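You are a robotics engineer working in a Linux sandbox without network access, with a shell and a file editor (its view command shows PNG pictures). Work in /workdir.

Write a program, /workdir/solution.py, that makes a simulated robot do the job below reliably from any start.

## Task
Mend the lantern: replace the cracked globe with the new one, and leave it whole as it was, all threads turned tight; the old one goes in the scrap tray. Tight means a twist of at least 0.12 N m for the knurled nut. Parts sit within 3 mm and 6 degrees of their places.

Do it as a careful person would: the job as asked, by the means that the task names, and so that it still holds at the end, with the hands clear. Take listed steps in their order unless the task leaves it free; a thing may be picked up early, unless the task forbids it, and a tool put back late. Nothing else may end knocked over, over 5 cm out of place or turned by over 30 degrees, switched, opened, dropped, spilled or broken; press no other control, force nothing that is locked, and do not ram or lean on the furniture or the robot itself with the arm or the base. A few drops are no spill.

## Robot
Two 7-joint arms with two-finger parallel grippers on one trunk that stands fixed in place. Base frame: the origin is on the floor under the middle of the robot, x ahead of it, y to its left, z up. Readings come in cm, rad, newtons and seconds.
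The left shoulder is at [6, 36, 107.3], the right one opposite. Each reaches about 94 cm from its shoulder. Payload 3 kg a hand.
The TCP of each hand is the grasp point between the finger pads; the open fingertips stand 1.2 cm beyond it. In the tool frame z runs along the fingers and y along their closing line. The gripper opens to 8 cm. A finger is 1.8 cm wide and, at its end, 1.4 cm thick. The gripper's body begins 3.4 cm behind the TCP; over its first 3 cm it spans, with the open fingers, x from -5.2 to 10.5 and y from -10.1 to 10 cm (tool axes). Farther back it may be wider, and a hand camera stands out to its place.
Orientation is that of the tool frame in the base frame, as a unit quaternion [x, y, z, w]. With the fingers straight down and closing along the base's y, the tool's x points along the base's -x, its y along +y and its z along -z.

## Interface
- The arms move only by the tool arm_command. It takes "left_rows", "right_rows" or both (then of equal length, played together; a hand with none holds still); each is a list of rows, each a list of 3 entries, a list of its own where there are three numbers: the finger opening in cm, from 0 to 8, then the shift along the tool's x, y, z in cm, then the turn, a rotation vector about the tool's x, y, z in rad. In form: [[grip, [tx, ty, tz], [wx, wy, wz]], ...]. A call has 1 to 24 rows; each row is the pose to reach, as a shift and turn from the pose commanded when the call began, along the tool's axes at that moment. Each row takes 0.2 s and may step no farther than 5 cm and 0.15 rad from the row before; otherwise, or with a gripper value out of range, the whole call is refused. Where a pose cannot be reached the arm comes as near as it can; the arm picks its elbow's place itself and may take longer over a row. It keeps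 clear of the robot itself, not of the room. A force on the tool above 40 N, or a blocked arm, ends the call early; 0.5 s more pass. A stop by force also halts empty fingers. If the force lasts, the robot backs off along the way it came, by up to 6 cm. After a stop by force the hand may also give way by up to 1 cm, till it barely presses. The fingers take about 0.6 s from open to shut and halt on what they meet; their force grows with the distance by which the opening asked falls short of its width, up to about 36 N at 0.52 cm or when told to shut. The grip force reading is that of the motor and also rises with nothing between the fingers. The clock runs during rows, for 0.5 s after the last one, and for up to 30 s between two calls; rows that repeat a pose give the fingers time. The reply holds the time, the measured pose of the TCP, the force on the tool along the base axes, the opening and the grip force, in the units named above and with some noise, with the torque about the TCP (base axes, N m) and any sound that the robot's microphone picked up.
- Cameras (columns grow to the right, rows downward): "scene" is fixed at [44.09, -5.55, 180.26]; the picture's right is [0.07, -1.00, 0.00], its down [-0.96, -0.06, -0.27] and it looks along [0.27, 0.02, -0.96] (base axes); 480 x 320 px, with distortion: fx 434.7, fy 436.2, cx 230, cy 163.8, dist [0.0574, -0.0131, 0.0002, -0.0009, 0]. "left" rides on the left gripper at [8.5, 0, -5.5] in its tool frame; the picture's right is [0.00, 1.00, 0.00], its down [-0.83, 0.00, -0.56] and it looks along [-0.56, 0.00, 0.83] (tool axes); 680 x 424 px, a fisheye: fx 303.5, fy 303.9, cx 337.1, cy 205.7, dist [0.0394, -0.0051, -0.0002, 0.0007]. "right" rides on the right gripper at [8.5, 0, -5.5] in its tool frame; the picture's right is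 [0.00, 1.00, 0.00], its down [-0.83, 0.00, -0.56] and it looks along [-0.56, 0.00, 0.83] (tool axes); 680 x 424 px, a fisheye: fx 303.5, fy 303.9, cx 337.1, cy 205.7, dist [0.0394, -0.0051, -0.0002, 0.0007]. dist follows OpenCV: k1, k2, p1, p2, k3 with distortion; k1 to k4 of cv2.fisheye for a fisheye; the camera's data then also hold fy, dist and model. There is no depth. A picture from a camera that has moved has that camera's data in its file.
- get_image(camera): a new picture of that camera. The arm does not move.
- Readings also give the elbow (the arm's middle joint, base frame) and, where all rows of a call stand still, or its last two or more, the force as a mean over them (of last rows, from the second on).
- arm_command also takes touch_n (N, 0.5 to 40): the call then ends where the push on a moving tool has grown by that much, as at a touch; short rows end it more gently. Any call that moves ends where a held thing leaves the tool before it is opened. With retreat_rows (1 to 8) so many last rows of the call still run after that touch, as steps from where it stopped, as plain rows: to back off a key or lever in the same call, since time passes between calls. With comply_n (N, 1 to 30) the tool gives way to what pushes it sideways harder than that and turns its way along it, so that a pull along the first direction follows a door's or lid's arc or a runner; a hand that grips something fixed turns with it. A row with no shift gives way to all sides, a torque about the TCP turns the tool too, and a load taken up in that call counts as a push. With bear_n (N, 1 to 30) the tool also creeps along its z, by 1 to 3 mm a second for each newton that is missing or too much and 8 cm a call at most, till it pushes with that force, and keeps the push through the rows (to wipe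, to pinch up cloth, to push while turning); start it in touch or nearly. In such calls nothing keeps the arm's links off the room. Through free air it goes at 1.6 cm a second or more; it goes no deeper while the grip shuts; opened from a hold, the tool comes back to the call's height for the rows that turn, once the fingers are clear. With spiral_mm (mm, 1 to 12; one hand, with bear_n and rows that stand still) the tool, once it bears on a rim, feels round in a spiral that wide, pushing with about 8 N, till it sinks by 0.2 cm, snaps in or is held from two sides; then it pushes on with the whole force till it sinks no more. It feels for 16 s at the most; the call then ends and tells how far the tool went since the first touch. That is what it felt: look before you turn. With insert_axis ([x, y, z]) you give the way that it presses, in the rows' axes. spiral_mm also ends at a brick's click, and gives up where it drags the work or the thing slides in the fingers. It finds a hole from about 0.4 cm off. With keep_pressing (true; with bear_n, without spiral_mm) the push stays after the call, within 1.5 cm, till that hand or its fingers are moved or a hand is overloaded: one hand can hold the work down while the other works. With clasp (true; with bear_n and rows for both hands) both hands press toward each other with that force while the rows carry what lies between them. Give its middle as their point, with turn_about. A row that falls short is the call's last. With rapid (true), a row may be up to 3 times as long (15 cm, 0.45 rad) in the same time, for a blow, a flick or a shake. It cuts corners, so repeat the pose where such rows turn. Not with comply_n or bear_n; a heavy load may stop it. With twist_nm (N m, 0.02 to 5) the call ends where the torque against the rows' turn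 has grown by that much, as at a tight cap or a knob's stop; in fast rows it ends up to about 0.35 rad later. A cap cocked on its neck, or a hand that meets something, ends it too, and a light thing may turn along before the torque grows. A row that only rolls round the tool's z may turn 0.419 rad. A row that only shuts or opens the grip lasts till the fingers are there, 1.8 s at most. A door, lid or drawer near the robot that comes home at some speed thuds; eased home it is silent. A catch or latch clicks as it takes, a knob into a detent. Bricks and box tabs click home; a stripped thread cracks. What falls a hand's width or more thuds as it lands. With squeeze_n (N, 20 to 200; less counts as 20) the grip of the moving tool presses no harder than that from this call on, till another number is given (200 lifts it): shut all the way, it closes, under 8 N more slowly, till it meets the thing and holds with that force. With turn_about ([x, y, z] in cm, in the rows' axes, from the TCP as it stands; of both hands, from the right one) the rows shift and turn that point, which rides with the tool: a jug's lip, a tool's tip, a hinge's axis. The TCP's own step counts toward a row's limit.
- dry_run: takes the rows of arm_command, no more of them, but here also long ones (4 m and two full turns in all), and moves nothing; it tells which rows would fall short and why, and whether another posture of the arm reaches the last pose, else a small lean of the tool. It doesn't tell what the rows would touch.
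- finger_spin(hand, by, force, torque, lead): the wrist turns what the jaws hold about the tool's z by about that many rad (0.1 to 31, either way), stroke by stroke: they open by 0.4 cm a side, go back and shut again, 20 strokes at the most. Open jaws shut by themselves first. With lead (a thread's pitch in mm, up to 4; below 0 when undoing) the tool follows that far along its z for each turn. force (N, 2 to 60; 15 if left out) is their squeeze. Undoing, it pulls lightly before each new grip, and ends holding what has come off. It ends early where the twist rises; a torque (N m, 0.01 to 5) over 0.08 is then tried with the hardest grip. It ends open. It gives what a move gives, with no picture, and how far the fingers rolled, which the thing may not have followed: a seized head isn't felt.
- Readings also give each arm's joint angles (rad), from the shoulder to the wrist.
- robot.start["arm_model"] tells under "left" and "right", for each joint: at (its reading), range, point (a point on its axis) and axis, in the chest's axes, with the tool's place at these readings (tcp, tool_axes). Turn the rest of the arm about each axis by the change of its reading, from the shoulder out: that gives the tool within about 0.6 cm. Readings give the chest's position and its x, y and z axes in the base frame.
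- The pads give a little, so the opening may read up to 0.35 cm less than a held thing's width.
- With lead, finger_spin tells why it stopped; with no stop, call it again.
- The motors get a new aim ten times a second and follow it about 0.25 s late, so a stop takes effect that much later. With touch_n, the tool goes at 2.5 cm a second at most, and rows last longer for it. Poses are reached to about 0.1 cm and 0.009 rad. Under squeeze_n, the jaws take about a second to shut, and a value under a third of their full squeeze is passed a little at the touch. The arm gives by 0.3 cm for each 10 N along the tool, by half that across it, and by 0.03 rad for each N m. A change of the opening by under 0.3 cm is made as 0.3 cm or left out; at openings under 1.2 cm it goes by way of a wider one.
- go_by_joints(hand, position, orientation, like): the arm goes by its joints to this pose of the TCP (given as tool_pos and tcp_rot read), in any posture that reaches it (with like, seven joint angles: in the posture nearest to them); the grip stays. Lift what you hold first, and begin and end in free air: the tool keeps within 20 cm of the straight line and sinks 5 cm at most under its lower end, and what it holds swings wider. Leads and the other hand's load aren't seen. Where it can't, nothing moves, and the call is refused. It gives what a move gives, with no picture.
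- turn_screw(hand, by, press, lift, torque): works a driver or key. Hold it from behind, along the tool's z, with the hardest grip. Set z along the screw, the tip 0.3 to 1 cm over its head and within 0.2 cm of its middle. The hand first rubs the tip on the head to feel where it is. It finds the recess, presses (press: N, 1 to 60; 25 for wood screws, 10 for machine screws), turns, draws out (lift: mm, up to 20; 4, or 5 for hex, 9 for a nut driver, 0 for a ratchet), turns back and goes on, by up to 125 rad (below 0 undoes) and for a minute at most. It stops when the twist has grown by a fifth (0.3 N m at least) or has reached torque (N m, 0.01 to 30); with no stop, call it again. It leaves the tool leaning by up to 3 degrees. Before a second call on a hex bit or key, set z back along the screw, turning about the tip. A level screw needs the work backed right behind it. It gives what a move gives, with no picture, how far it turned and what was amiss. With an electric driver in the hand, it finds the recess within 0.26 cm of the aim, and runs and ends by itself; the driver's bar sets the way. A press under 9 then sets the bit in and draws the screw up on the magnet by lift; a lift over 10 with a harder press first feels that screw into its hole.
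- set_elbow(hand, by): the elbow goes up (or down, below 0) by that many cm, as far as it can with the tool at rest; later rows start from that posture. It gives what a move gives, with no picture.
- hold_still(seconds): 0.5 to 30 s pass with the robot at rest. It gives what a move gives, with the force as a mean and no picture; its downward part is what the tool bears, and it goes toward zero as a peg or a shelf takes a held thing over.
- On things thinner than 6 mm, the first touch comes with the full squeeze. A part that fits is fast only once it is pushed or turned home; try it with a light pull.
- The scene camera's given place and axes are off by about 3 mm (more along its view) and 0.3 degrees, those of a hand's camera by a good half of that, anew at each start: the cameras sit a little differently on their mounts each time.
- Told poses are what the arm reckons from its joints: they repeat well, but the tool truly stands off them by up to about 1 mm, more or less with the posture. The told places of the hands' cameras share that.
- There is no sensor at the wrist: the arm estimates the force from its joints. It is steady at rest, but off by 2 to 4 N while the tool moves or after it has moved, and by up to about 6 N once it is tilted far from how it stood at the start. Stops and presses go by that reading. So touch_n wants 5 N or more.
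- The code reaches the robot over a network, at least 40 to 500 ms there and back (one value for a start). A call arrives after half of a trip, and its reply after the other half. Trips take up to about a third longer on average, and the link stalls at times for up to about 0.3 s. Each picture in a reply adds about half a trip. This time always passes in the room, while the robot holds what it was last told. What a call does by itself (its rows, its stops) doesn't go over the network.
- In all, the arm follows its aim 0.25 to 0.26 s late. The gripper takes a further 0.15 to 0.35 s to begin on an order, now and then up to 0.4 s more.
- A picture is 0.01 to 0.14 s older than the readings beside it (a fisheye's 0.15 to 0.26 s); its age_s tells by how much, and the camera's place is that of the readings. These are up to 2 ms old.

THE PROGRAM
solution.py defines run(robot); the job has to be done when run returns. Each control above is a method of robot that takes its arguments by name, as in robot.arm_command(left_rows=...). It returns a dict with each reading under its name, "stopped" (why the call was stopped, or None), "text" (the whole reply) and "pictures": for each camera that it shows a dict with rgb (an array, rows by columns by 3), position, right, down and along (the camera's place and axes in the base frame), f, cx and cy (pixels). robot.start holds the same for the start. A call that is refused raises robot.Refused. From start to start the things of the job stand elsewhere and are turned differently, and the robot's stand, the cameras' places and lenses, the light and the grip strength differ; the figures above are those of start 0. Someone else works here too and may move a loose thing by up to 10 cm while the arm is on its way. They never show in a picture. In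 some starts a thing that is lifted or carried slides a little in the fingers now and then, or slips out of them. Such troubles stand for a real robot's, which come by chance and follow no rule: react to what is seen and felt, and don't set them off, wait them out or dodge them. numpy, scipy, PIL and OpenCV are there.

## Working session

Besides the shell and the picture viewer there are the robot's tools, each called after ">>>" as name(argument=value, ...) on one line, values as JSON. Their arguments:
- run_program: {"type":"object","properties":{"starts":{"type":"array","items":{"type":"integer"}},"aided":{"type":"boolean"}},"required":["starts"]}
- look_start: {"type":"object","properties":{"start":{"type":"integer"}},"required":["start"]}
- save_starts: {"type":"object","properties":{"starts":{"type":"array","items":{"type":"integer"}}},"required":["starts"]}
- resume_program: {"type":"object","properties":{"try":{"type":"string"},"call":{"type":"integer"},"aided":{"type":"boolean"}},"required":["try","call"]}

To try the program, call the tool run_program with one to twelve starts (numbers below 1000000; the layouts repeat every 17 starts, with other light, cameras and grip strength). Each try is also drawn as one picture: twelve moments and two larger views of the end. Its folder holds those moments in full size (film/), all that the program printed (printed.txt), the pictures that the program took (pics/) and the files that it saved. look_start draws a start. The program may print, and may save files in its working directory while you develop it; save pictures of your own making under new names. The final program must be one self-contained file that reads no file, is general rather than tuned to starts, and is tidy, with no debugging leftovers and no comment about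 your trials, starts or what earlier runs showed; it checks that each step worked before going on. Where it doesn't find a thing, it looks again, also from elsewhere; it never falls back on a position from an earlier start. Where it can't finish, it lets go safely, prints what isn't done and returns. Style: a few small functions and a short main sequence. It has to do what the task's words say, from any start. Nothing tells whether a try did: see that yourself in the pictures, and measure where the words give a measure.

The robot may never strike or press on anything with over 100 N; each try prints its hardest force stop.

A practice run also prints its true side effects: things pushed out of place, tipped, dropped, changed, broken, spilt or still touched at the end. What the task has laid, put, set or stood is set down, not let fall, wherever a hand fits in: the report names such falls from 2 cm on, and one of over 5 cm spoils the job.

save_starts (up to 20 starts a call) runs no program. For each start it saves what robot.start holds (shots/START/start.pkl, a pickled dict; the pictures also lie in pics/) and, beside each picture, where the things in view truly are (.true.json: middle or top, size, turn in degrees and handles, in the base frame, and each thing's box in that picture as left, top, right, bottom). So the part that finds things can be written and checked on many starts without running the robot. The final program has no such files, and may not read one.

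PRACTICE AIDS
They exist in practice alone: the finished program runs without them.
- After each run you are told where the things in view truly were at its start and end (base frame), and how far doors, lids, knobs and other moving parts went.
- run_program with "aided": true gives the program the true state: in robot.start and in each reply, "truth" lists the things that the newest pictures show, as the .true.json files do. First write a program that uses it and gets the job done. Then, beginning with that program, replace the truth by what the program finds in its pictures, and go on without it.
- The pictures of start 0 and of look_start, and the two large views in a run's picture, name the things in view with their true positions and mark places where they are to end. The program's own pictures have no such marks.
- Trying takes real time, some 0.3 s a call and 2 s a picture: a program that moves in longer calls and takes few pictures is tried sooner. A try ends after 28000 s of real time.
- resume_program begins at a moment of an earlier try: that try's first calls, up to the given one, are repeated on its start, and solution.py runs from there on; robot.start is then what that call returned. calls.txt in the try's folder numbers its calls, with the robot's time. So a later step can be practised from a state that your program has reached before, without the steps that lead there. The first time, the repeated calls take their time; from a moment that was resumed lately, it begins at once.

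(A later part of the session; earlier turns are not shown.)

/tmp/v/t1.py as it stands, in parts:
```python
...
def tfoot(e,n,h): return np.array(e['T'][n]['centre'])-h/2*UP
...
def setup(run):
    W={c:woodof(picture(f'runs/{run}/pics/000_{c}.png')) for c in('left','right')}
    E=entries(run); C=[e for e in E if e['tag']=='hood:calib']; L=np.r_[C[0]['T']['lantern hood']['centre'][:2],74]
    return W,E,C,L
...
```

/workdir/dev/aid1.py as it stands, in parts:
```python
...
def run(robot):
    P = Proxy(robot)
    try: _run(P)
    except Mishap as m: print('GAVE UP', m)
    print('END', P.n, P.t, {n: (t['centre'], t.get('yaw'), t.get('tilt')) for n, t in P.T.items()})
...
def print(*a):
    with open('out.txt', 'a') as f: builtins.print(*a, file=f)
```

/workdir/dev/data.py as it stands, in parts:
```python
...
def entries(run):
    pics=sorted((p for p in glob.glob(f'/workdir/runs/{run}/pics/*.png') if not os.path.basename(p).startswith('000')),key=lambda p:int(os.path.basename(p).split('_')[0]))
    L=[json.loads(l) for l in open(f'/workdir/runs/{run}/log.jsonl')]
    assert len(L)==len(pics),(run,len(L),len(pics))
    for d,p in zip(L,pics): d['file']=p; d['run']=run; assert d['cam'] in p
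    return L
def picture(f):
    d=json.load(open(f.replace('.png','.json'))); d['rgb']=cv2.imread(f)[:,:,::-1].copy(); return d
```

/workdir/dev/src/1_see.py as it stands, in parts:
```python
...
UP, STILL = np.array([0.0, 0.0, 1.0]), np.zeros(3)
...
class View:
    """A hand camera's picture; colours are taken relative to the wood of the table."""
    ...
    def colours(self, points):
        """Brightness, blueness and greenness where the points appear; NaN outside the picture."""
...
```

```bash
cd /workdir; cat dev/sk1.py; cat dev/aid1.py
```

```text
"""Mend the lantern (skeleton)."""
from dataclasses import dataclass

import cv2
import numpy as np
from scipy.spatial.transform import Rotation as Rot

UP = np.array([0.0, 0.0, 1.0])
CLEAR = 29.0


class Mishap(Exception):
    """A step went wrong in a way that a fresh attempt may cure."""


@dataclass(eq=False)
class Part:
    name: str
    radius: float
    height: float
    grip_z: float = 0.0
    width: float = 0.0
    lean: float = 0.0
    seat: float = 0.0
    foot: np.ndarray = None


def tool_axes(heading, lean=0.0):
    angles = np.stack(np.broadcast_arrays(heading, 180.0 - lean), axis=-1)
    return Rot.from_euler("ZY", angles, degrees=True)


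class Arm:
    def __init__(self, robot, side):
        self.robot, self.side, self.opening = robot, side, 8.0
        self.note(robot.start)
        model, chest = robot.start["arm_model"][side], np.array(robot.start["chest axes"])
        self.home, self.limits = np.array(model["at"]), np.array(model["range"]).T
        self.points = np.array(model["point"] + [model["tcp"]]) @ chest + robot.start["chest position"]
        self.axes = np.array(model["axis"]) @ chest
        self.home_rot = Rot.from_matrix((np.array(model["tool_axes"]) @ chest).T)

    def note(self, reply):
        self.pos = np.array(reply[f"{self.side}_tool_pos"])
        self.rot = Rot.from_quat(reply[f"{self.side}_tcp_rot"])
        self.width = reply[f"{self.side}_width"]
        self.joints = np.array(reply[f"{self.side}_joint angles"])
        return reply["stopped"]

    def play(self, steps, **options):
        rows = [[self.opening, list(map(float, shift)), list(map(float, turn))] for shift, turn in steps]
        return self.note(self.robot.arm_command(**{f"{self.side}_rows": rows}, **options))

    def move(self, pos, rot=None, step=4.0, **options):
        rot = self.rot if rot is None else rot
        while True:
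            shift, turn = self.rot.inv().apply(pos - self.pos), (self.rot.inv() * rot).as_rotvec()
            count = int(max(np.linalg.norm(shift) / step, np.linalg.norm(turn) / 0.14)) + 1
            stopped = self.play([(shift * k / count, turn * k / count) for k in range(1, min(count, 24) + 1)], **options)
            if stopped or count <= 24:
                return stopped

    def settle(self, pos, rot):
        for _ in range(3):
            if np.linalg.norm(pos - self.pos) < 0.04 or self.move(pos, rot, 0.5):
                break

    def grip(self, opening):
        self.opening = opening
        self.play([(0 * UP, 0 * UP)])

    def forward(self, joints):
        turn, shift, points, axes = Rot.identity(len(joints)), np.zeros((len(joints), 3)), [], []
        for k in range(7):
            points.append(turn.apply(self.points[k]) + shift)
            axes.append(turn.apply(self.axes[k]))
            step = Rot.from_rotvec(axes[k] * (joints[:, [k]] - self.home[k]))
            turn, shift = step * turn, step.apply(shift - points[k]) + points[k]
        return turn.apply(self.points[7]) + shift, turn * self.home_rot, np.stack(points, 1), np.stack(axes, 1)

    def solve(self, pos, rot, joints=None):
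        if joints is None:
            joints = np.tile([0.0, 0.5, 0.0, 1.5, 0.0, 0.6, 0.0], (len(pos), 1))
            joints[:, 0] = -np.arctan2(*(pos - self.points[0]).T[1::-1])
        for _ in range(50):
            tcp, tool, points, axes = self.forward(joints)
            miss = np.hstack([(pos - tcp) / 30, (rot * tool.inv()).as_rotvec()])
            jacobian = np.concatenate([np.cross(axes, tcp[:, None] - points) / 30, axes], axis=2)
            step = (jacobian @ np.linalg.solve(jacobian.transpose(0, 2, 1) @ jacobian + 0.003 * np.eye(6), miss[..., None]))[..., 0]
            step /= np.maximum(1, np.abs(step).max(axis=1, keepdims=True) / 0.3)
            joints = np.clip(joints + step, self.limits[0] + 0.1, self.limits[1] - 0.1)
        return joints, 30 * np.linalg.norm(miss, axis=1) < 0.05, points


HAND = np.array([(0, s * y, z, r) for s in (1, -1) for y, z, r in
                 [(4.7, 0.2, 1.2), (6.3, -2.2, 1.8), (8, -5.6, 2.5), (4, -5.6, 2.5), (7, -9, 3), (2.5, -9, 3)]]
                + [(-4, 0, -6, 2.5), (8.9, 0, -6.3, 2.4), (5.5, 0, -8.5, 2), (0, 0, -13, 4.6), (0, 0, -17, 5), (0, 0, -21, 5.5)])


LANTERN = [(0, 4.2, 5.4), (0, 5.3, 4.3), (0, 9.6, 3.6), (0, 14.5, 2.0), (0, 20.5, 0.4), (-4.6, 8.5, 1.5)]


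def clearance(pos, rot, points, posts):
    balls = [pos + rot.apply(ball) for ball in HAND[:, :3]] + [points[:, 4] + k * (points[:, 3] - points[:, 4]) for k in (0, 0.15, 0.3)]
    balls, radii = np.stack(balls, 1)[:, :, None], np.r_[HAND[:, 3], 6, 6, 6.5][:, None]
    aside = np.linalg.norm(balls[..., :2] - posts[:, :2], axis=-1) - posts[:, 3]
    return (np.hypot(aside.clip(0), (balls[..., 2] - posts[:, 2]).clip(0)) - radii).min(axis=(1, 2))


class Job:
    def __init__(self, robot):
        self.robot, self.arm, self.left = robot, Arm(robot, "right"), Arm(robot, "left")
        self.body = Part("lantern", 6.0, 9.6)
        self.old = Part("cracked globe", 2.9, 7.5, 6.3, 5.7, 45.0, 8.9)
        self.new = Part("new globe", 2.9, 7.5, 6.3, 5.7, 45.0, 8.9)
        self.hood = Part("hood", 5.0, 4.0, 3.7, 3.75, 0.0, 15.6)
        self.nut = Part("nut", 1.25, 2.1, 1.65, 2.4, 0.0, 19.6)
        self.table, self.tray, self.held = 74.0, None, None

    def posts(self, part):
        posts = [(*p.foot[:2], p.foot[2] + p.height, p.radius) for p in (self.old, self.new, self.hood, self.nut)
                 if p is not part and p.foot is not None and p.foot[2] < self.table + 5]
        rim = [(x, y) for x in (-6.2, 6.2) for y in np.linspace(-8.2, 8.2, 12)] + [(x, y) for y in (-8.2, 8.2) for x in np.linspace(-6.2, 6.2, 9)]
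        posts += [(*(self.tray + xy), self.table + 3.5, 0.4) for xy in rim]
        return posts

    def plan(self, part, feet, fuss=0.0):
        feet = np.atleast_2d(feet)
        headings = np.arange(-50.0, 71.0, 10.0)
        foot, heading = np.repeat(feet, len(headings), axis=0), np.tile(headings, len(feet))
        rot = tool_axes(heading, part.lean)
        pos = foot + part.grip_z * UP - (0.3 if part.lean else 0) * rot.apply(UP)
        posts = self.posts(part)
        if foot[0, 2] < self.table + 5:
            posts += [(*(self.body.foot + (x, 0, z)), r) for x, z, r in LANTERN]
            if self.hood.foot[2] > self.table + 5 and part is not self.hood:
                posts += [(*self.body.foot[:2], self.table + 19.6, 5)]
        cost = np.repeat(np.broadcast_to(fuss, len(feet)), len(headings)) + (heading / 45) ** 2 / 2
        joints = None
        high = pos + (self.table + CLEAR - pos[:, [2]]).clip(0) * UP
        for at in (pos, pos - self.standoff(part) * rot.apply(UP), high):
            joints, reached, points = self.arm.solve(at, rot, joints)
            room = clearance(at, rot, points, np.array(posts))
            cost += np.where(reached & (room > 0.6), 0, np.inf) + (4 - room).clip(0) ** 2 / 3
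            cost += 4 * (0.1 - joints[:, 5]).clip(0) + 4 * (0.8 - joints[:, 3]).clip(0)
        best = np.argmin(cost)
        if np.isinf(cost[best]):
            raise Mishap(f"there is no free way to the place of the {part.name}")
        print('plan', part.name, foot[best].round(2), heading[best], cost[best].round(2), joints[best].round(2))
        return foot[best], rot[best], joints[best]

    def standoff(self, part):
        return 14.0 if part.lean else 8.0

    def go(self, pos, rot=None, step=4.0, **options):
        stopped = self.arm.move(pos, rot, step, **options)
        if self.held and abs(self.arm.width - self.held.width) > 0.6:
            raise Mishap(f"the {self.held.name} slipped out of the fingers")
        if stopped:
            raise Mishap(stopped)

    def travel(self, pos, rot, posture=None):
        arm, height = self.arm, max(pos[2], self.table + CLEAR)
        if arm.pos[2] < self.table + CLEAR - 1:
            self.go(np.r_[arm.pos[:2], self.table + CLEAR])
        high = np.r_[pos[:2], height]
        posture = arm.solve(high[None], rot, None if posture is None else posture[None])[0][0]
        if abs(arm.joints[6] - posture[6]) < 2.8:
            self.go(high, rot)
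        if np.linalg.norm(arm.pos - high) > 1 or np.abs(arm.joints - posture).max() > 0.5:
            print('by joints', arm.pos, high, arm.joints, posture.round(2))
            arm.note(self.robot.go_by_joints(hand=arm.side, position=high.tolist(), orientation=rot.as_quat().tolist(), like=posture.tolist()))
        if pos[2] < height - 0.5:
            self.go(pos, rot)

    def grip_pos(self, part, foot, rot):
        return foot + part.grip_z * UP - (0.3 if part.lean else 0) * rot.apply(UP)

    def take(self, part):
        arm = self.arm
        _, rot, posture = self.plan(part, part.foot)
        along = rot.apply(UP)
        arm.opening = min(8.0, part.width + 3)
        self.travel(self.grip_pos(part, part.foot, rot) - self.standoff(part) * along, rot, posture)
        for back, leeway in ((6.0 if part.lean else 3.0, 2.0), (0.0, 1.0), (0.0, 0.4)):
            was = part.foot
            self.spot(part, f'take{back}')
            if np.linalg.norm(part.foot - was) > leeway:
                raise Mishap(f"the {part.name} is not where it was")
            self.go(self.grip_pos(part, part.foot, rot) - back * along, rot, 0.5, touch_n=7)
        arm.settle(self.grip_pos(part, part.foot, rot), rot)
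        arm.grip(0.0)
        if abs(arm.width - part.width) > 0.3:
            raise Mishap(f"the fingers missed the {part.name}")
        self.held = part
        self.in_hand(part, 'shut')

    def lift(self):
        self.go(self.arm.pos + 1.5 * UP, step=0.5)
        self.in_hand(self.held, 'lift1')
        self.go(np.r_[self.arm.pos[:2], self.table + CLEAR], step=2.0)
        self.in_hand(self.held, 'lift')

    def release(self):
        arm, part = self.arm, self.held
        self.held = None
        arm.grip(min(8.0, part.width + 3))
        self.spot(part, 'released')
        arm.move(arm.pos - self.standoff(part) * arm.rot.apply(UP), step=2.0)

    def put(self, part, feet, fuss=0.0):
        foot, rot, posture = self.plan(part, feet, fuss)
        pos = self.grip_pos(part, foot, rot)
        self.travel(np.r_[pos[:2], self.table + CLEAR], rot, posture)
        self.in_hand(part, 'over')
        self.look('left', 'over')
        self.go(pos + 3 * UP, rot)
        pos = foot - rot.apply(self.in_hand(part, 'low'))
        stopped = self.arm.move(pos - 1.0 * UP, rot, 0.3, touch_n=5)
        print('put', part.name, bool(stopped), (self.arm.pos - pos).round(2))
        part.foot = foot
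        self.release()
        self.spot(part, 'put')

    def fit(self, part, gap):
        arm = self.arm
        _, rot, posture = self.plan(part, self.body.foot + part.seat * UP)
        pos = self.grip_pos(part, self.body.foot + part.seat * UP, rot)
        if part is self.hood:
            self.travel(np.r_[pos[:2], self.table + CLEAR] + rot.apply([0, -9, 0]), rot, posture)
            self.spot(self.body, 'beside')
        self.travel(np.r_[pos[:2], self.table + CLEAR], rot, posture)
        for height in gap:
            self.spot(self.body, 'fit')
            pos = self.body.foot + part.seat * UP - rot.apply(self.in_hand(part, 'fit'))
            self.go(pos + height * UP, rot, 0.5, touch_n=6)
            arm.settle(pos + height * UP, rot)
        self.spot(self.body, 'fit')
        pos = self.body.foot + part.seat * UP - rot.apply(self.in_hand(part, 'fit'))
        arm.settle(pos + height * UP, rot)
        stopped = arm.move(pos - 1.0 * UP, rot, 0.25, touch_n=5)
        print('fit', part.name, bool(stopped), (arm.pos - pos).round(2))
        self.in_hand(part, 'touch')
        part.foot = self.body.foot + part.seat * UP
        return arm.pos[2] - pos[2]

    def pressed_roll(self, angle):
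        count = int(abs(angle) / 0.065) + 1
        return self.arm.play([(0 * UP, 0 * UP)] * 6 + [(0 * UP, UP * angle * k / count) for k in range(1, count + 1)], bear_n=10)

    def spin(self, by, **options):
        reply = self.robot.finger_spin(hand="right", by=by, lead=float(np.sign(by)), **options)
        print('spin', reply.get('fingers rolled'), reply['stopped'], reply['right_width'], reply['right_tool_pos'], reply['right_joint angles'])
        return self.arm.note(reply)

    def recover(self):
        arm = self.arm
        self.held = None
        arm.grip(8.0)
        arm.move(arm.pos - 6 * arm.rot.apply(UP), step=2.0)

    def attempt(self, step, part, *args):
        for k in range(4):
            try:
                return step(part, *args)
            except Mishap as mishap:
                print('MISHAP', mishap)
                self.recover()
                self.overview(part)
        raise Mishap('gave up')

    def overview(self, part):
        for xy, heading in (((0, 8), 10), ((-4, -12), -10)):
            self.travel(np.r_[self.body.foot[:2] + xy + (-10, 0), self.table + 34], tool_axes(heading, 15))
            self.spot(part, 'overview')

    def park(self, part, offset):
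        if part is self.nut and part.foot[2] > self.table + 10:
            self.take(part)
            self.pressed_roll(-0.8)
            for _ in range(5):
                if 'come off' in (self.spin(-31) or ''):
                    break
            self.arm.opening = 0.0
        else:
            self.take(part)
        self.lift()
        self.put(part, self.body.foot + offset)

    def scrap(self, part):
        self.take(part)
        self.lift()
        grid = np.array([(x, y) for x in (-2, 0, 2) for y in (-4, -2, 0, 2)])
        self.put(part, np.c_[self.tray + grid, np.full(len(grid), self.table + 0.4)], np.linalg.norm(grid, axis=1) / 2)

    def install(self, part, gap):
        self.take(part)
        self.lift()
        self.fit(part, gap)
        if part is self.nut:
            for _ in range(5):
                if self.spin(31, torque=0.09):
                    break
            self.arm.opening = 4.0
            self.spot(part, 'spun')
            self.arm.move(self.arm.pos + 8 * UP)
            self.held = None
            self.take(part)
            self.pressed_roll(1.1)
            self.in_hand(part, 'rolled')
            self.spin(0.2, torque=0.14)
        self.release()
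        self.spot(part, 'fitted')


def run(robot):
    job = Job(robot)
    job.left.move(np.array([42, 38, 113.0]), tool_axes(-25, 20))
    job.look('left', 'survey'); job.look('scene', 'survey')
    L = job.body.foot
    job.overview(job.new)
    for heading, z in ((-50, 31), (40, 26), (130, 31), (70, 36), (0, 26)):
        if heading == -50: job.travel(L + z * UP, tool_axes(heading))
        else: job.go(L + z * UP, tool_axes(heading))
        job.spot(job.hood, 'calib')
    job.attempt(job.park, job.nut, np.array([-9, -19, 0]))
    job.attempt(job.park, job.hood, np.array([4, -21, 0]))
    job.attempt(job.scrap, job.old)
    job.attempt(job.install, job.new, (12.5, 6.5, 2.0))
    job.attempt(job.install, job.hood, (5.8, 1.6))
    job.attempt(job.install, job.nut, (3.0, 1.6))
    job.travel(job.body.foot + [-12, -12, 34], tool_axes(20, 20))
    job.look('right', 'end'); job.look('left', 'end')

import json
NAMES = {'lantern': 'gas lantern', 'cracked globe': 'cracked globe', 'new globe': 'new globe', 'hood': 'lantern hood', 'nut': 'knurled nut'}
class Proxy:
    def __init__(s, robot):
        s.r, s.start, s.Refused, s.n, s.T, s.job, s.last = robot, robot.start, robot.Refused, 0, {}, None, None
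        s.eat(robot.start)
    def eat(s, r):
        for t in r.get('truth') or []:
            if 'centre' in t: s.T[t['name']] = t
        s.t = r.get('time', getattr(s, 't', 0))
    def __getattr__(s, name):
        def call(**kw):
            r = getattr(s.r, name)(**kw); s.n += 1; s.eat(r)
            if r.get('stopped') and 'as was asked' not in r['stopped']: print(s.n, 'STOP', r['stopped'][:200])
            snd = [l for l in r['text'].split('\n') if 'sound' in l.lower() or 'heard' in l.lower()]
            if snd: print(s.n, snd)
            j = s.job
            if j and j.held and name != 'get_image' and 'right_tool_pos' in r:
                t = s.T[NAMES[j.held.name]]; R = Rot.from_quat(r['right_tcp_rot'])
                h = R.inv().apply(np.array(t['centre']) - r['right_tool_pos'])
                if s.last is None or s.last[0] is not j.held or np.linalg.norm(h - s.last[1]) > 0.17 or abs(t['tilt'] - s.last[2]) > 1:
                    print(s.n, f"[{s.t:.0f}] held", j.held.name, h.round(2), 'tilt', t['tilt'], 'w', r['right_width'], 'at', r['right_tool_pos'])
                    s.last = (j.held, h, t['tilt'])
            elif j and not j.held: s.last = None
            return r
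        return call
def _foot(job, part):
    t = job.robot.T[NAMES[part.name]]
    if part.name == 'lantern': return np.r_[t['centre'][:2], 74.0]
    return np.array(t['centre']) - part.height / 2 * UP
def _look(job, cam, tag):
    job.robot.get_image(camera=cam)
    a = job.arm
    with open('log.jsonl', 'a') as f:
        f.write(json.dumps(dict(n=job.robot.n, cam=cam, tag=tag, held=job.held and job.held.name, pos=a.pos.tolist(), rot=a.rot.as_quat().tolist(), width=a.width, T=job.robot.T)) + '\n')
    if 'scrap tray' in job.robot.T: job.tray = np.array(job.robot.T['scrap tray']['centre'][:2])
def _spot(job, part, tag=''):
    _look(job, 'right', part.name + ':' + tag)
    for p in (job.body, job.old, job.new, job.hood, job.nut):
        if NAMES[p.name] in job.robot.T:
            f = _foot(job, p)
            if p is not job.held and p.foot is not None and np.linalg.norm(f - p.foot) > 0.6: print(job.robot.n, 'MOVED', p.name, p.foot, '->', f, job.robot.T[NAMES[p.name]]['tilt'], 'hand', job.arm.pos)
            p.foot = f
def _in_hand(job, part, tag=''):
    _look(job, 'right', part.name + ':held:' + tag)
    return job.arm.rot.inv().apply(_foot(job, part) - job.arm.pos)
Job.look, Job.spot, Job.in_hand = _look, _spot, _in_hand
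_init = Job.__init__
def _new_init(job, robot):
    _init(job, robot); robot.job = job
    T = robot.T
    job.body.foot = np.r_[T['lantern hood']['centre'][:2], 74.0]; job.tray = job.body.foot[:2] + [0, 36]
    for p in (job.old, job.new, job.hood, job.nut): p.foot = _foot(job, p)
Job.__init__ = _new_init
_run = run
def run(robot):
    P = Proxy(robot)
    try: _run(P)
    except Mishap as m: print('GAVE UP', m)
    print('END', P.n, P.t, {n: (t['centre'], t.get('yaw'), t.get('tilt')) for n, t in P.T.items()})
import builtins
def print(*a):
    with open('out.txt', 'a') as f: builtins.print(*a, file=f)
```

```bash
cd /workdir; cat dev/data.py; cat /tmp/v/t1.py; cat /tmp/v/crop.py; cat /tmp/v/o.py; ls runs; cat dev/mont.py
```

```text
import json,glob,os,cv2,numpy as np
def entries(run):
    pics=sorted((p for p in glob.glob(f'/workdir/runs/{run}/pics/*.png') if not os.path.basename(p).startswith('000')),key=lambda p:int(os.path.basename(p).split('_')[0]))
    L=[json.loads(l) for l in open(f'/workdir/runs/{run}/log.jsonl')]
    assert len(L)==len(pics),(run,len(L),len(pics))
    for d,p in zip(L,pics): d['file']=p; d['run']=run; assert d['cam'] in p
    return L
def picture(f):
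    d=json.load(open(f.replace('.png','.json'))); d['rgb']=cv2.imread(f)[:,:,::-1].copy(); return d
import sys,time,pickle; sys.path.insert(0,'dev')
from data import *
exec(open('dev/src/1_see.py').read())
np.set_printoptions(precision=2,suppress=True,linewidth=200)
def raised(p,h): return [(r,z+h) for r,z in p]
WHOLE=[('blue',raised(HOOD,15.6)),('brass',raised(NUT,19.6)),('blue',TANK)]
def woodof(p): return np.nanmedian(View(p).colours(GRID[40:90,70:200]+74*UP),axis=(0,1))
def tfoot(e,n,h): return np.array(e['T'][n]['centre'])-h/2*UP
RUNS=[os.path.basename(r) for r in sorted(glob.glob('runs/01[12]_start*'))]
def setup(run):
    W={c:woodof(picture(f'runs/{run}/pics/000_{c}.png')) for c in('left','right')}
    E=entries(run); C=[e for e in E if e['tag']=='hood:calib']; L=np.r_[C[0]['T']['lantern hood']['centre'][:2],74]
    return W,E,C,L
if __name__=='__main__':
  for run in RUNS:
    W,E,C,L=setup(run); t=time.time()
    V=[View(picture(f'runs/{run}/pics/000_{c}.png'),W[c]) for c in W]
    c=max((x for z in np.arange(68,81,1.5) for x in candidates(V,WHOLE,z,count=1)),key=lambda x:x[0]); t=time.time()-t
    f=fit(c[2],WHOLE,c[1],UP,freedom([1,1,1]),reach=1.0)
    V=[View(picture(e['file']),W['right']) for e in C]
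    g=fit(V,WHOLE,f.foot,UP,freedom([1,1,1],mount=0.2))
    g3=fit([V[i] for i in (0,1,2,4)],WHOLE,f.foot,UP,freedom([1,1,1],mount=0.2))
    O=[View(picture(e['file']),W['right'],g.mount) for e in E if 'overview' in e['tag']][:2]
    G=tfoot(E[2],'new globe',7.5); cs=candidates(O,[('glass',GLOBE)],g.foot[2],apart(GRID,L)>7)
    fs=[fit(x[2],[('glass',GLOBE)],x[1],UP,freedom([1,1,.05]),reach=1.0) for x in cs]
    tr=find_tray(O,74); tl=[find_tray([View(picture(e['file']),W['left'])],74) for e in E if e['cam']=='left' and e['held']=='cracked globe'][:1]
    print(run[4:],'%.1fs %.2f'%(t,c[0]),f.foot-L,'%.2f'%f.support,'cal',g.foot-L,g.mount,'%.2f'%g.support,g3.mount-g.mount,'\n    globe',[('%.1f'%apart(a.foot,G),'%.2f'%x[0],'%.2f'%a.support) for a,x in zip(fs,cs)][:4],'tray',[t and (t[0]-L-[0,36,0])[:2].tolist()+[round(t[1][0,1],1)] for t in [tr]+tl])
import sys; sys.path.insert(0,'dev')
from cam import *; from data import entries
# crop.py out name half scale run:n ...
out,name,half,sc=sys.argv[1],sys.argv[2],int(sys.argv[3]),float(sys.argv[4]); ims=[]
for a in sys.argv[5:]:
    run,n=a.split(':'); n=int(n)
    d=[x for x in entries(run) if x['n']==n][0]
    c=load(d['file']); u,v=project(c,d['T'][name]['centre'])
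    im=cv2.getRectSubPix(c['rgb'][:,:,::-1].copy(),(2*half,2*half),(u,v)); im=cv2.rotate(cv2.resize(im,None,fx=sc,fy=sc,interpolation=cv2.INTER_CUBIC),cv2.ROTATE_180)
    cv2.putText(im,a[4:]+' '+str(d['T'][name]['tilt']),(4,14),0,0.5,(255,255,255),1); ims.append(im)
k=max(1,int(1500/(2*half*sc)))
while len(ims)%k: ims.append(ims[0]*0)
cv2.imwrite(out,np.vstack([np.hstack(ims[i:i+k]) for i in range(0,len(ims),k)]))
import sys; sys.path.insert(0,'dev')
from data import *; from per import *
def wood(run):
    v=View(picture(f'runs/{run}/pics/000_right.png'))
    g=np.stack(np.meshgrid(np.arange(60,90.),np.arange(-45,15.),[74.]),-1).reshape(-1,3)
    return np.nanmedian(v.colours(g),0)
def foot(e,k):
    n,h={'nut':('knurled nut',2.1),'hood':('lantern hood',4),'new':('new globe',7.5),'old':('cracked globe',7.5),'tank':('gas lantern',20.4),'rod':('gas lantern',20.4)}[k]
    return np.array(e['T'][n]['centre'])-h/2*UP
if __name__=='__main__':
    run=sys.argv[1]; E=entries(run); W=wood(run); print(W); ims=[]
    for a in sys.argv[2:]:
        tag,i,ks=a.split(',',2); e=[x for x in E if x['tag']==tag][int(i)]
        v=View(picture(e['file']),0,W); im=v.picture['rgb'][:,:,::-1].copy(); S=1.1; im=cv2.resize(im,None,fx=S,fy=S,interpolation=cv2.INTER_CUBIC)
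        for k in ks.split(','):
            tint,prof=SHAPES[k]; P,N=outline(prof,foot(e,k),UP,v.eye)
            h=hidden(P+0.08*N,v.eye,[(prof,foot(e,k),UP)]); P,N=P[~h],N[~h]
            off,st,seen,px=edges(v,tint,P,N,0.5)
            for p,n,o,s in zip(P,N,off,st):
                u,w,_=v.project(p); cv2.circle(im,(int((u+.5)*S),int((w+.5)*S)),1,(0,0,255),-1)
                u,w,_=v.project(p+o*n)
                if s>0.3: cv2.circle(im,(int((u+.5)*S),int((w+.5)*S)),1,(0,255,0),-1)
        ims.append(im[::-1,::-1])
    cv2.imwrite('/tmp/v/a.png',np.vstack([np.hstack(ims[i:i+2]) for i in range(0,len(ims),2)]))
002_start0
003_start0
004_start0
005_start0
006_start0
007_start0
008_start1
009_start1
009_start2
010_start12
011_start12
011_start3
011_start5
012_start0
012_start1
012_start10
012_start11
012_start13
012_start14
012_start2
012_start4
012_start6
012_start7
012_start8
012_start9
013_start1
013_start27
013_start8
014_start25
import cv2,numpy as np,sys
# mont.py out cols scale rot files...
out,cols,sc,rot=sys.argv[1],int(sys.argv[2]),float(sys.argv[3]),int(sys.argv[4])
ims=[]
for f in sys.argv[5:]:
    im=cv2.imread(f)
    if rot: im=cv2.rotate(im,cv2.ROTATE_180)
    im=cv2.resize(im,None,fx=sc,fy=sc,interpolation=cv2.INTER_CUBIC if sc>1 else cv2.INTER_AREA)
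    cv2.putText(im,'/'.join(f.split('/')[-3::2]),(5,14),0,0.45,(0,255,255),1)
    ims.append(im)
H=max(i.shape[0] for i in ims);W=max(i.shape[1] for i in ims)
ims=[cv2.copyMakeBorder(i,0,H-i.shape[0],0,W-i.shape[1],0) for i in ims]
while len(ims)%cols: ims.append(np.zeros_like(ims[0]))
cv2.imwrite(out,np.vstack([np.hstack(ims[r:r+cols]) for r in range(0,len(ims),cols)]))
```

```bash
cd /workdir; python3 - <<'E'
import sys; sys.path.insert(0,'dev')
from data import *
E=entries('012_start0')
for e in E: print(e['n'],e['cam'],e['tag'],end=' | ')
import subprocess
fs=[]
for r in ('012_start0','012_start1','012_start4'):
    E=entries(r); fs+= [e['file'] for e in E if 'overview' in e['tag']][:2]
subprocess.run(['python3','dev/mont.py','/tmp/v/a.png','2','1','1']+fs)
E
```

```text
2 left survey | 3 scene survey | 5 right new globe:overview | 7 right new globe:overview | 9 right hood:calib | 11 right hood:calib | 13 right hood:calib | 15 right hood:calib | 17 right hood:calib | 20 right nut:take3.0 | 22 right nut:take0.0 | 24 right nut:take0.0 | 30 right nut:held:shut | 36 right nut:held:lift1 | 38 right nut:held:lift | 40 right nut:held:over | 41 left over | 43 right nut:held:low | 46 right nut:released | 48 right nut:put | 52 right hood:take3.0 | 54 right hood:take0.0 | 56 right hood:take0.0 | 62 right hood:held:shut | 64 right hood:held:lift1 | 66 right hood:held:lift | 68 right hood:held:over | 69 left over | 71 right hood:held:low | 74 right hood:released | 76 right hood:put | 81 right cracked globe:take6.0 | 83 right cracked globe:take0.0 | 85 right cracked globe:take0.0 | 90 right cracked globe:held:shut | 92 right cracked globe:held:lift1 | 94 right cracked globe:held:lift | 96 right cracked globe:held:over | 97 left over | 99 right cracked globe:held:low | 102 right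 cracked globe:released | 104 right cracked globe:put | 108 right new globe:take6.0 | 110 right new globe:take0.0 | 112 right new globe:take0.0 | 115 right new globe:held:shut | 117 right new globe:held:lift1 | 119 right new globe:held:lift | 121 right lantern:fit | 122 right new globe:held:fit | 127 right lantern:fit | 128 right new globe:held:fit | 133 right lantern:fit | 134 right new globe:held:fit | 139 right lantern:fit | 140 right new globe:held:fit | 145 right new globe:held:touch | 147 right new globe:released | 149 right new globe:fitted | 153 right hood:take3.0 | 155 right hood:take0.0 | 157 right hood:take0.0 | 163 right hood:held:shut | 165 right hood:held:lift1 | 167 right hood:held:lift | 170 right lantern:beside | 172 right lantern:fit | 173 right hood:held:fit | 178 right lantern:fit | 179 right hood:held:fit | 183 right lantern:fit | 184 right hood:held:fit | 188 right hood:held:touch | 190 right hood:released | 192 right hood:fitted | 196 right nut:take3.0 | 198 right nut:take0.0 | 203 right nut:overview | 205 right nut:overview | 208 right nut:take3.0 | 210 right nut:take0.0 | 212 right nut:take0.0 | 218 right nut:held:shut | 220 right nut:held:lift1 | 226 right nut:overview | 228 right nut:overview | 231 right nut:take3.0 | 233 right nut:take0.0 | 235 right nut:take0.0 | 238 right nut:held:shut | 240 right nut:held:lift1 | 242 right nut:held:lift | 244 right lantern:fit | 245 right nut:held:fit | 249 right lantern:fit | 250 right nut:held:fit | 255 right lantern:fit | 256 right nut:held:fit | 261 right nut:held:touch | 263 right nut:spun | 268 right nut:overview | 270 right nut:overview | 274 right nut:overview | 276 right nut:overview | 
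```

View /tmp/v/a.png

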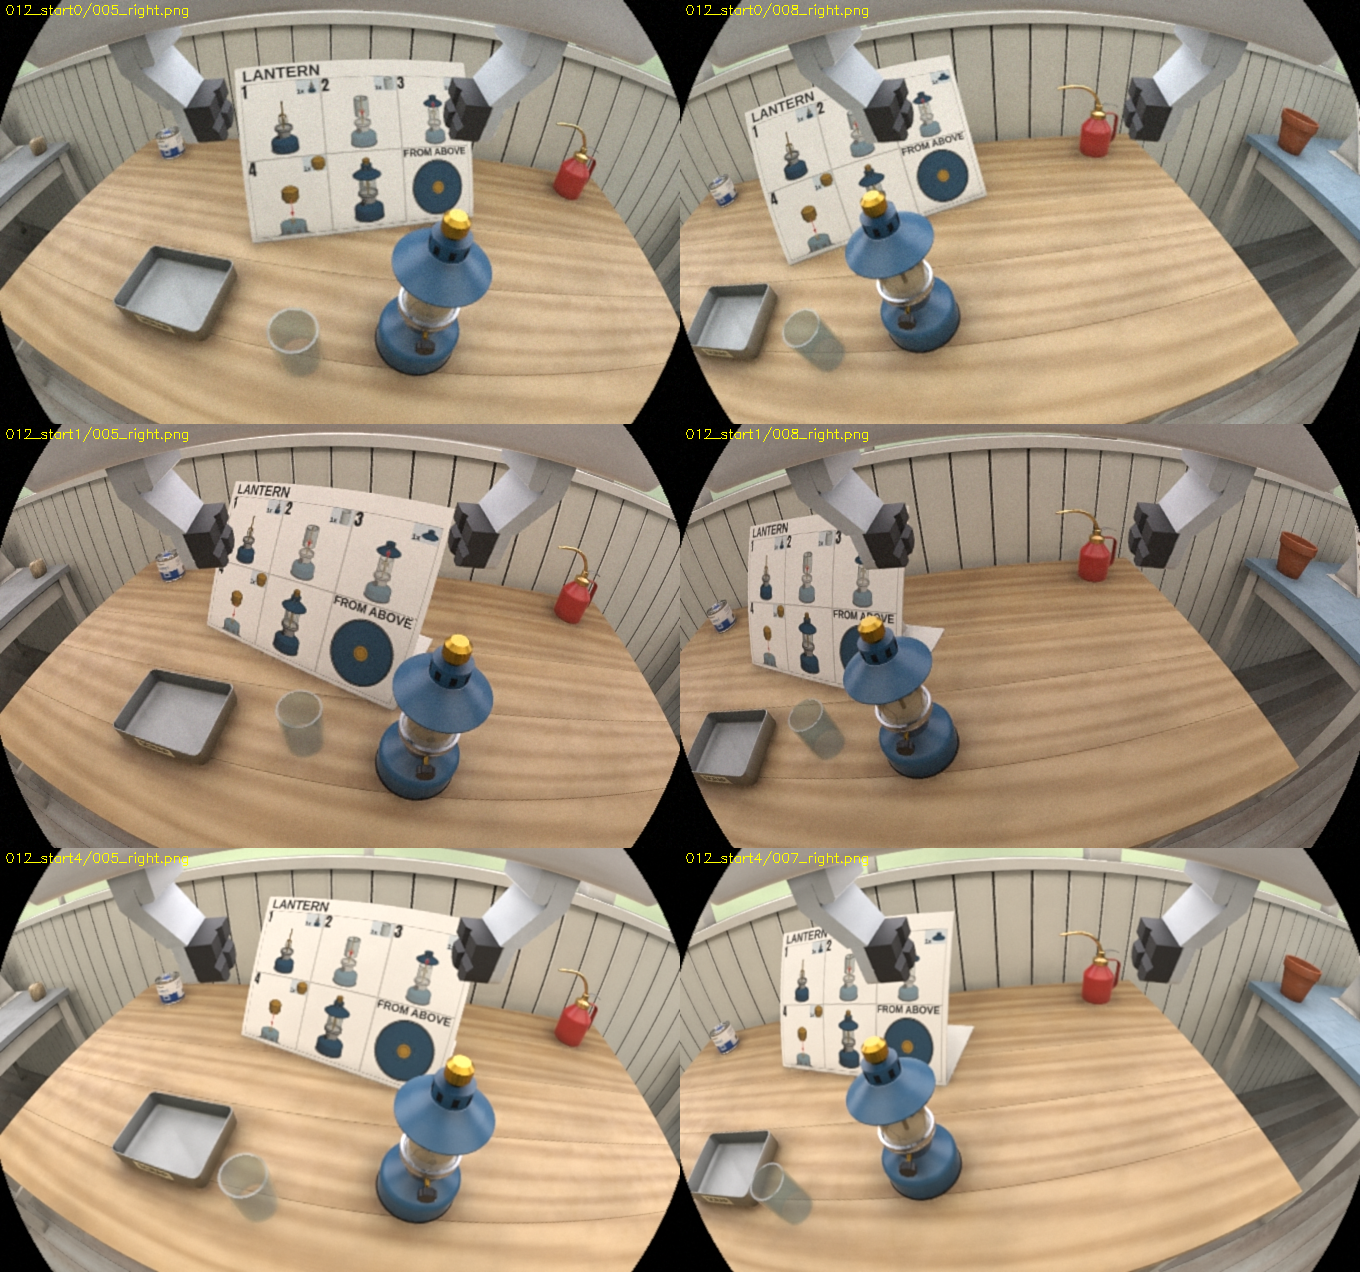

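```bash
cd /workdir; cat > /tmp/v/g1.py <<'E'
exec(open('/tmp/v/t1.py').read().split("if __name__")[0])
ims=[]
for run in ('012_start0','012_start4','011_start12','012_start9'):
    W,E,C,L=setup(run)
    e=[e for e in E if 'overview' in e['tag']][0]
    p=picture(e['file']); v=View(p,W['right'])
    light,blue,green=[(l.T-w) for l,w in zip(v.layers,W['right'])]
    G=tfoot(e,'new globe',7.5)
    def g(x,lo,hi): return cv2.cvtColor((((x-lo)/(hi-lo)).clip(0,1)*255).astype(np.uint8),8)[::-1,::-1][150:,60:560]
    ims.append(np.hstack([p['rgb'][::-1,::-1,::-1][150:,60:560],g(blue,-.2,.6),g(green,-.05,.1)]))
    print(run,W['right'],'globe',np.median(v.colours(G+np.linspace(1,5,9)[:,None]*UP),0),'tray',v.colours(L+[0,36,0.5]), 'paper',v.colours(L+[30,18,12]))
cv2.imwrite('/tmp/v/a.png',np.vstack(ims))
E
python3 /tmp/v/g1.py
```

```text
Traceback (most recent call last):
  File "/tmp/v/g1.py", line 11, in <module>
    print(run,W['right'],'globe',np.median(v.colours(G+np.linspace(1,5,9)[:,None]*UP),0),'tray',v.colours(L+[0,36,0.5]), 'paper',v.colours(L+[30,18,12]))
                                                                                                ~~~~~~~~~^^^^^^^^^^^^^^
  File "<string>", line 57, in colours
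RuntimeError: input and output rank must be > 0
```

View /tmp/v/a.png

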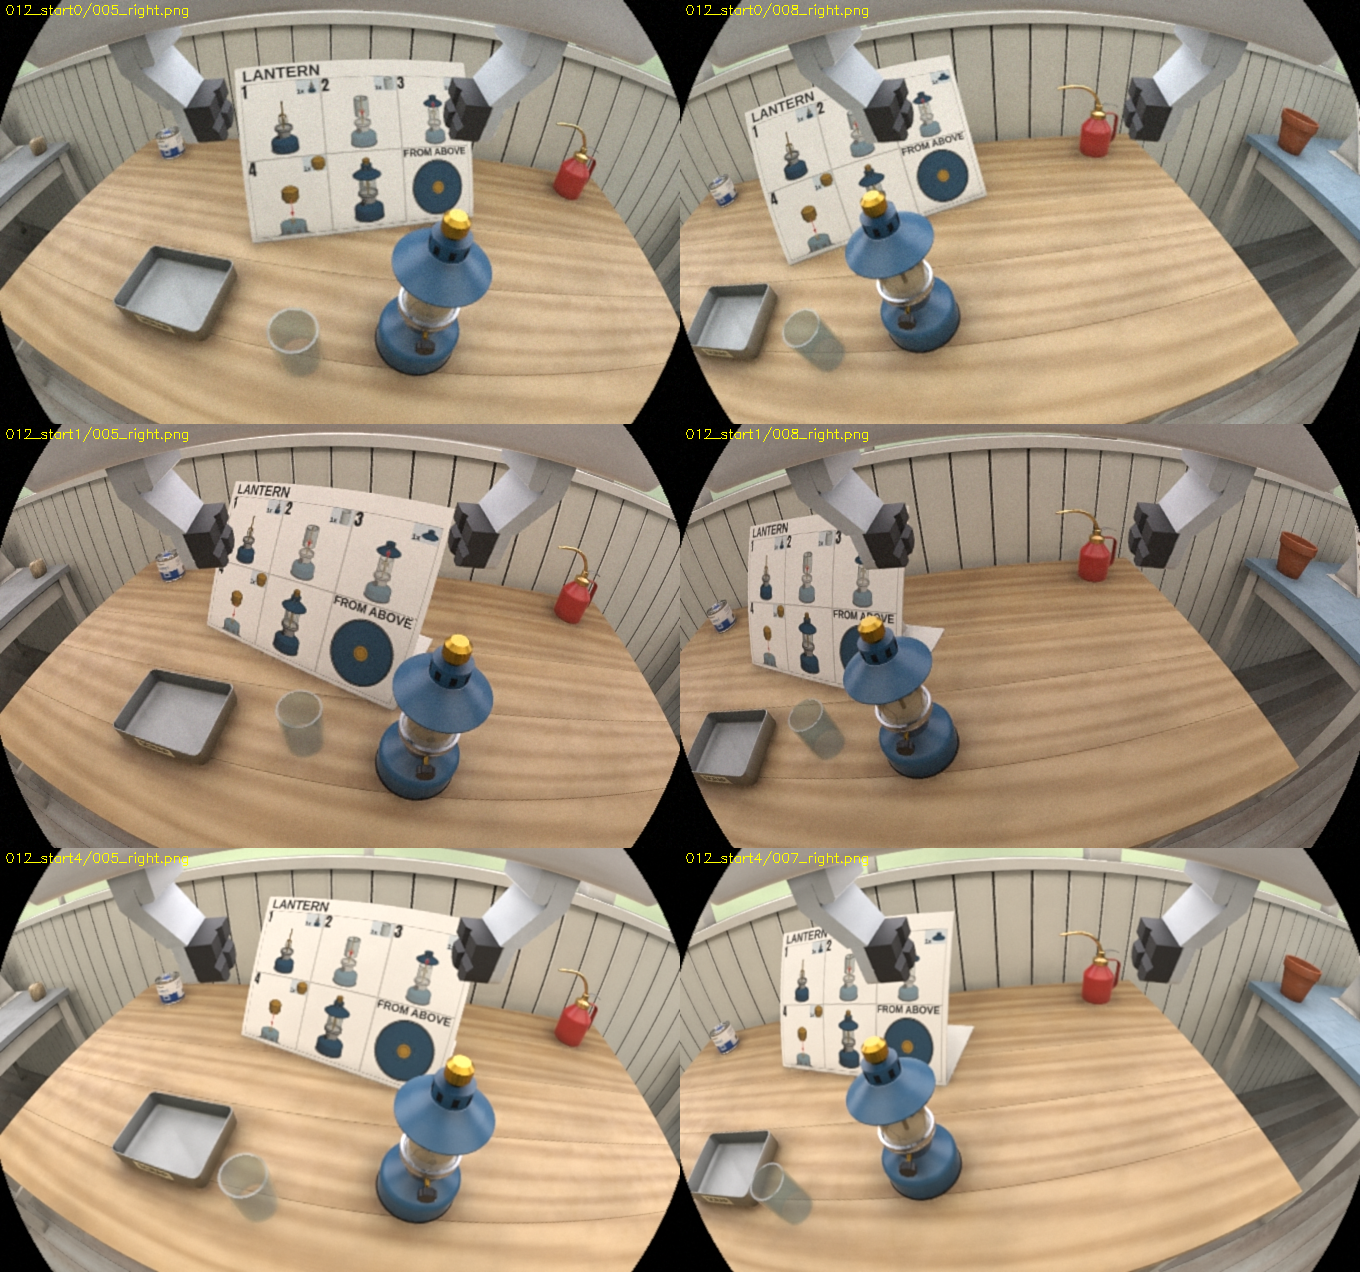

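```bash
cd /workdir; sed -i 's/v.colours(L+\[0,36,0.5\])/v.colours(L+[[0,36,0.5]])/; s/v.colours(L+\[30,18,12\])/v.colours(L+[[30,18,12]])/' /tmp/v/g1.py; python3 /tmp/v/g1.py
```

```text
012_start0 [ 5.12 -0.35  0.04] globe [-0.1   0.08 -0.02] tray [[ 0.21  0.37 -0.04]] paper [[ 0.28  0.26 -0.02]]
012_start4 [ 5.23 -0.38  0.03] globe [-0.16  0.14  0.  ] tray [[ 0.17  0.37 -0.03]] paper [[ 0.28  0.25 -0.02]]
011_start12 [ 5.14 -0.4   0.03] globe [-0.31  0.17  0.01] tray [[ 0.18  0.37 -0.03]] paper [[-0.82  0.73  0.04]]
012_start9 [ 4.98 -0.5   0.05] globe [-0.2   0.19  0.  ] tray [[ 0.13  0.4  -0.04]] paper [[-0.05  0.01  0.01]]
```

View /tmp/v/a.png

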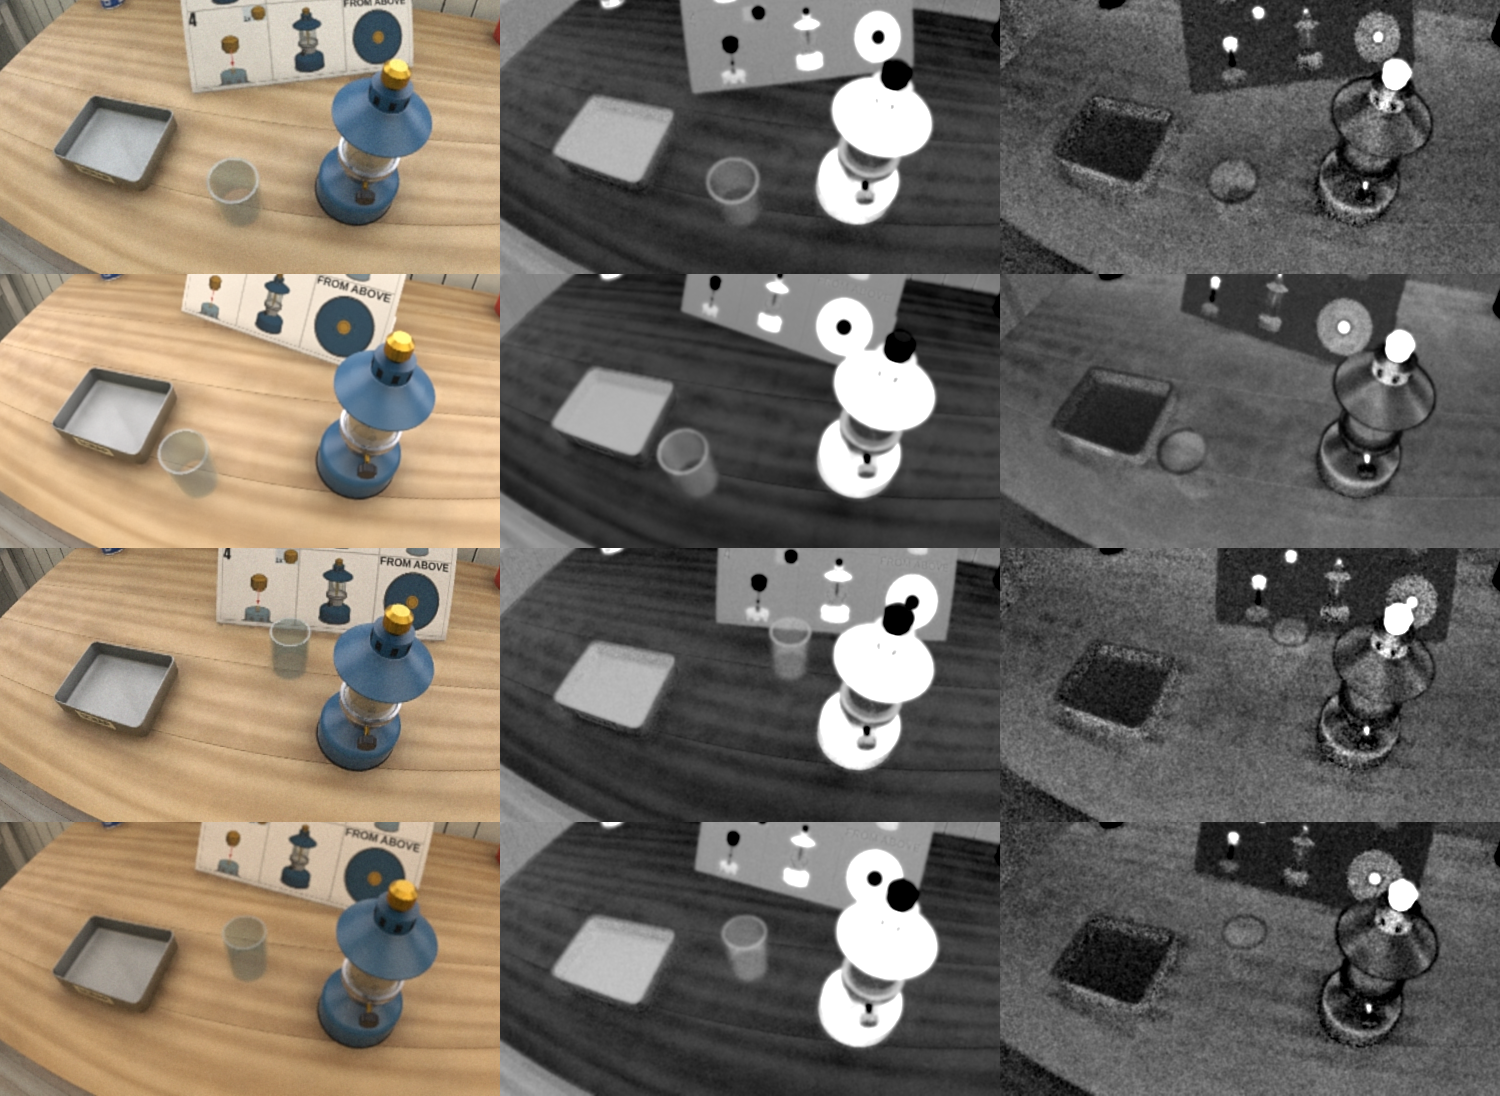

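```bash
cd /workdir; cat > /tmp/v/g2.py <<'E'
exec(open('/tmp/v/t1.py').read().split("if __name__")[0])
run=sys.argv[1]; W,E,C,L=setup(run); ims=[]
for a in sys.argv[2:]:
    tag,i=a.split(','); e=[x for x in E if x['tag']==tag][int(i)]
    p=picture(e['file']); v=View(p,W['right'])
    light,blue,green=[(l.T-w) for l,w in zip(v.layers,W['right'])]
    def g(x,lo,hi): return cv2.cvtColor((((x-lo)/(hi-lo)).clip(0,1)*255).astype(np.uint8),8)[::-1,::-1][20:,150:530]
    ims.append(np.hstack([p['rgb'][::-1,::-1,::-1][20:,150:530],g(blue,-.2,.6)]))
cv2.imwrite('/tmp/v/a.png',np.vstack([np.hstack(ims[i:i+2]) for i in range(0,len(ims),2)]))
E
python3 /tmp/v/g2.py 012_start1 "new globe:take6.0,0" "new globe:take0.0,1" "new globe:held:lift,0" "new globe:held:fit,0" "new globe:held:fit,2" "new globe:fitted,0"
```

```text
(no output)
```

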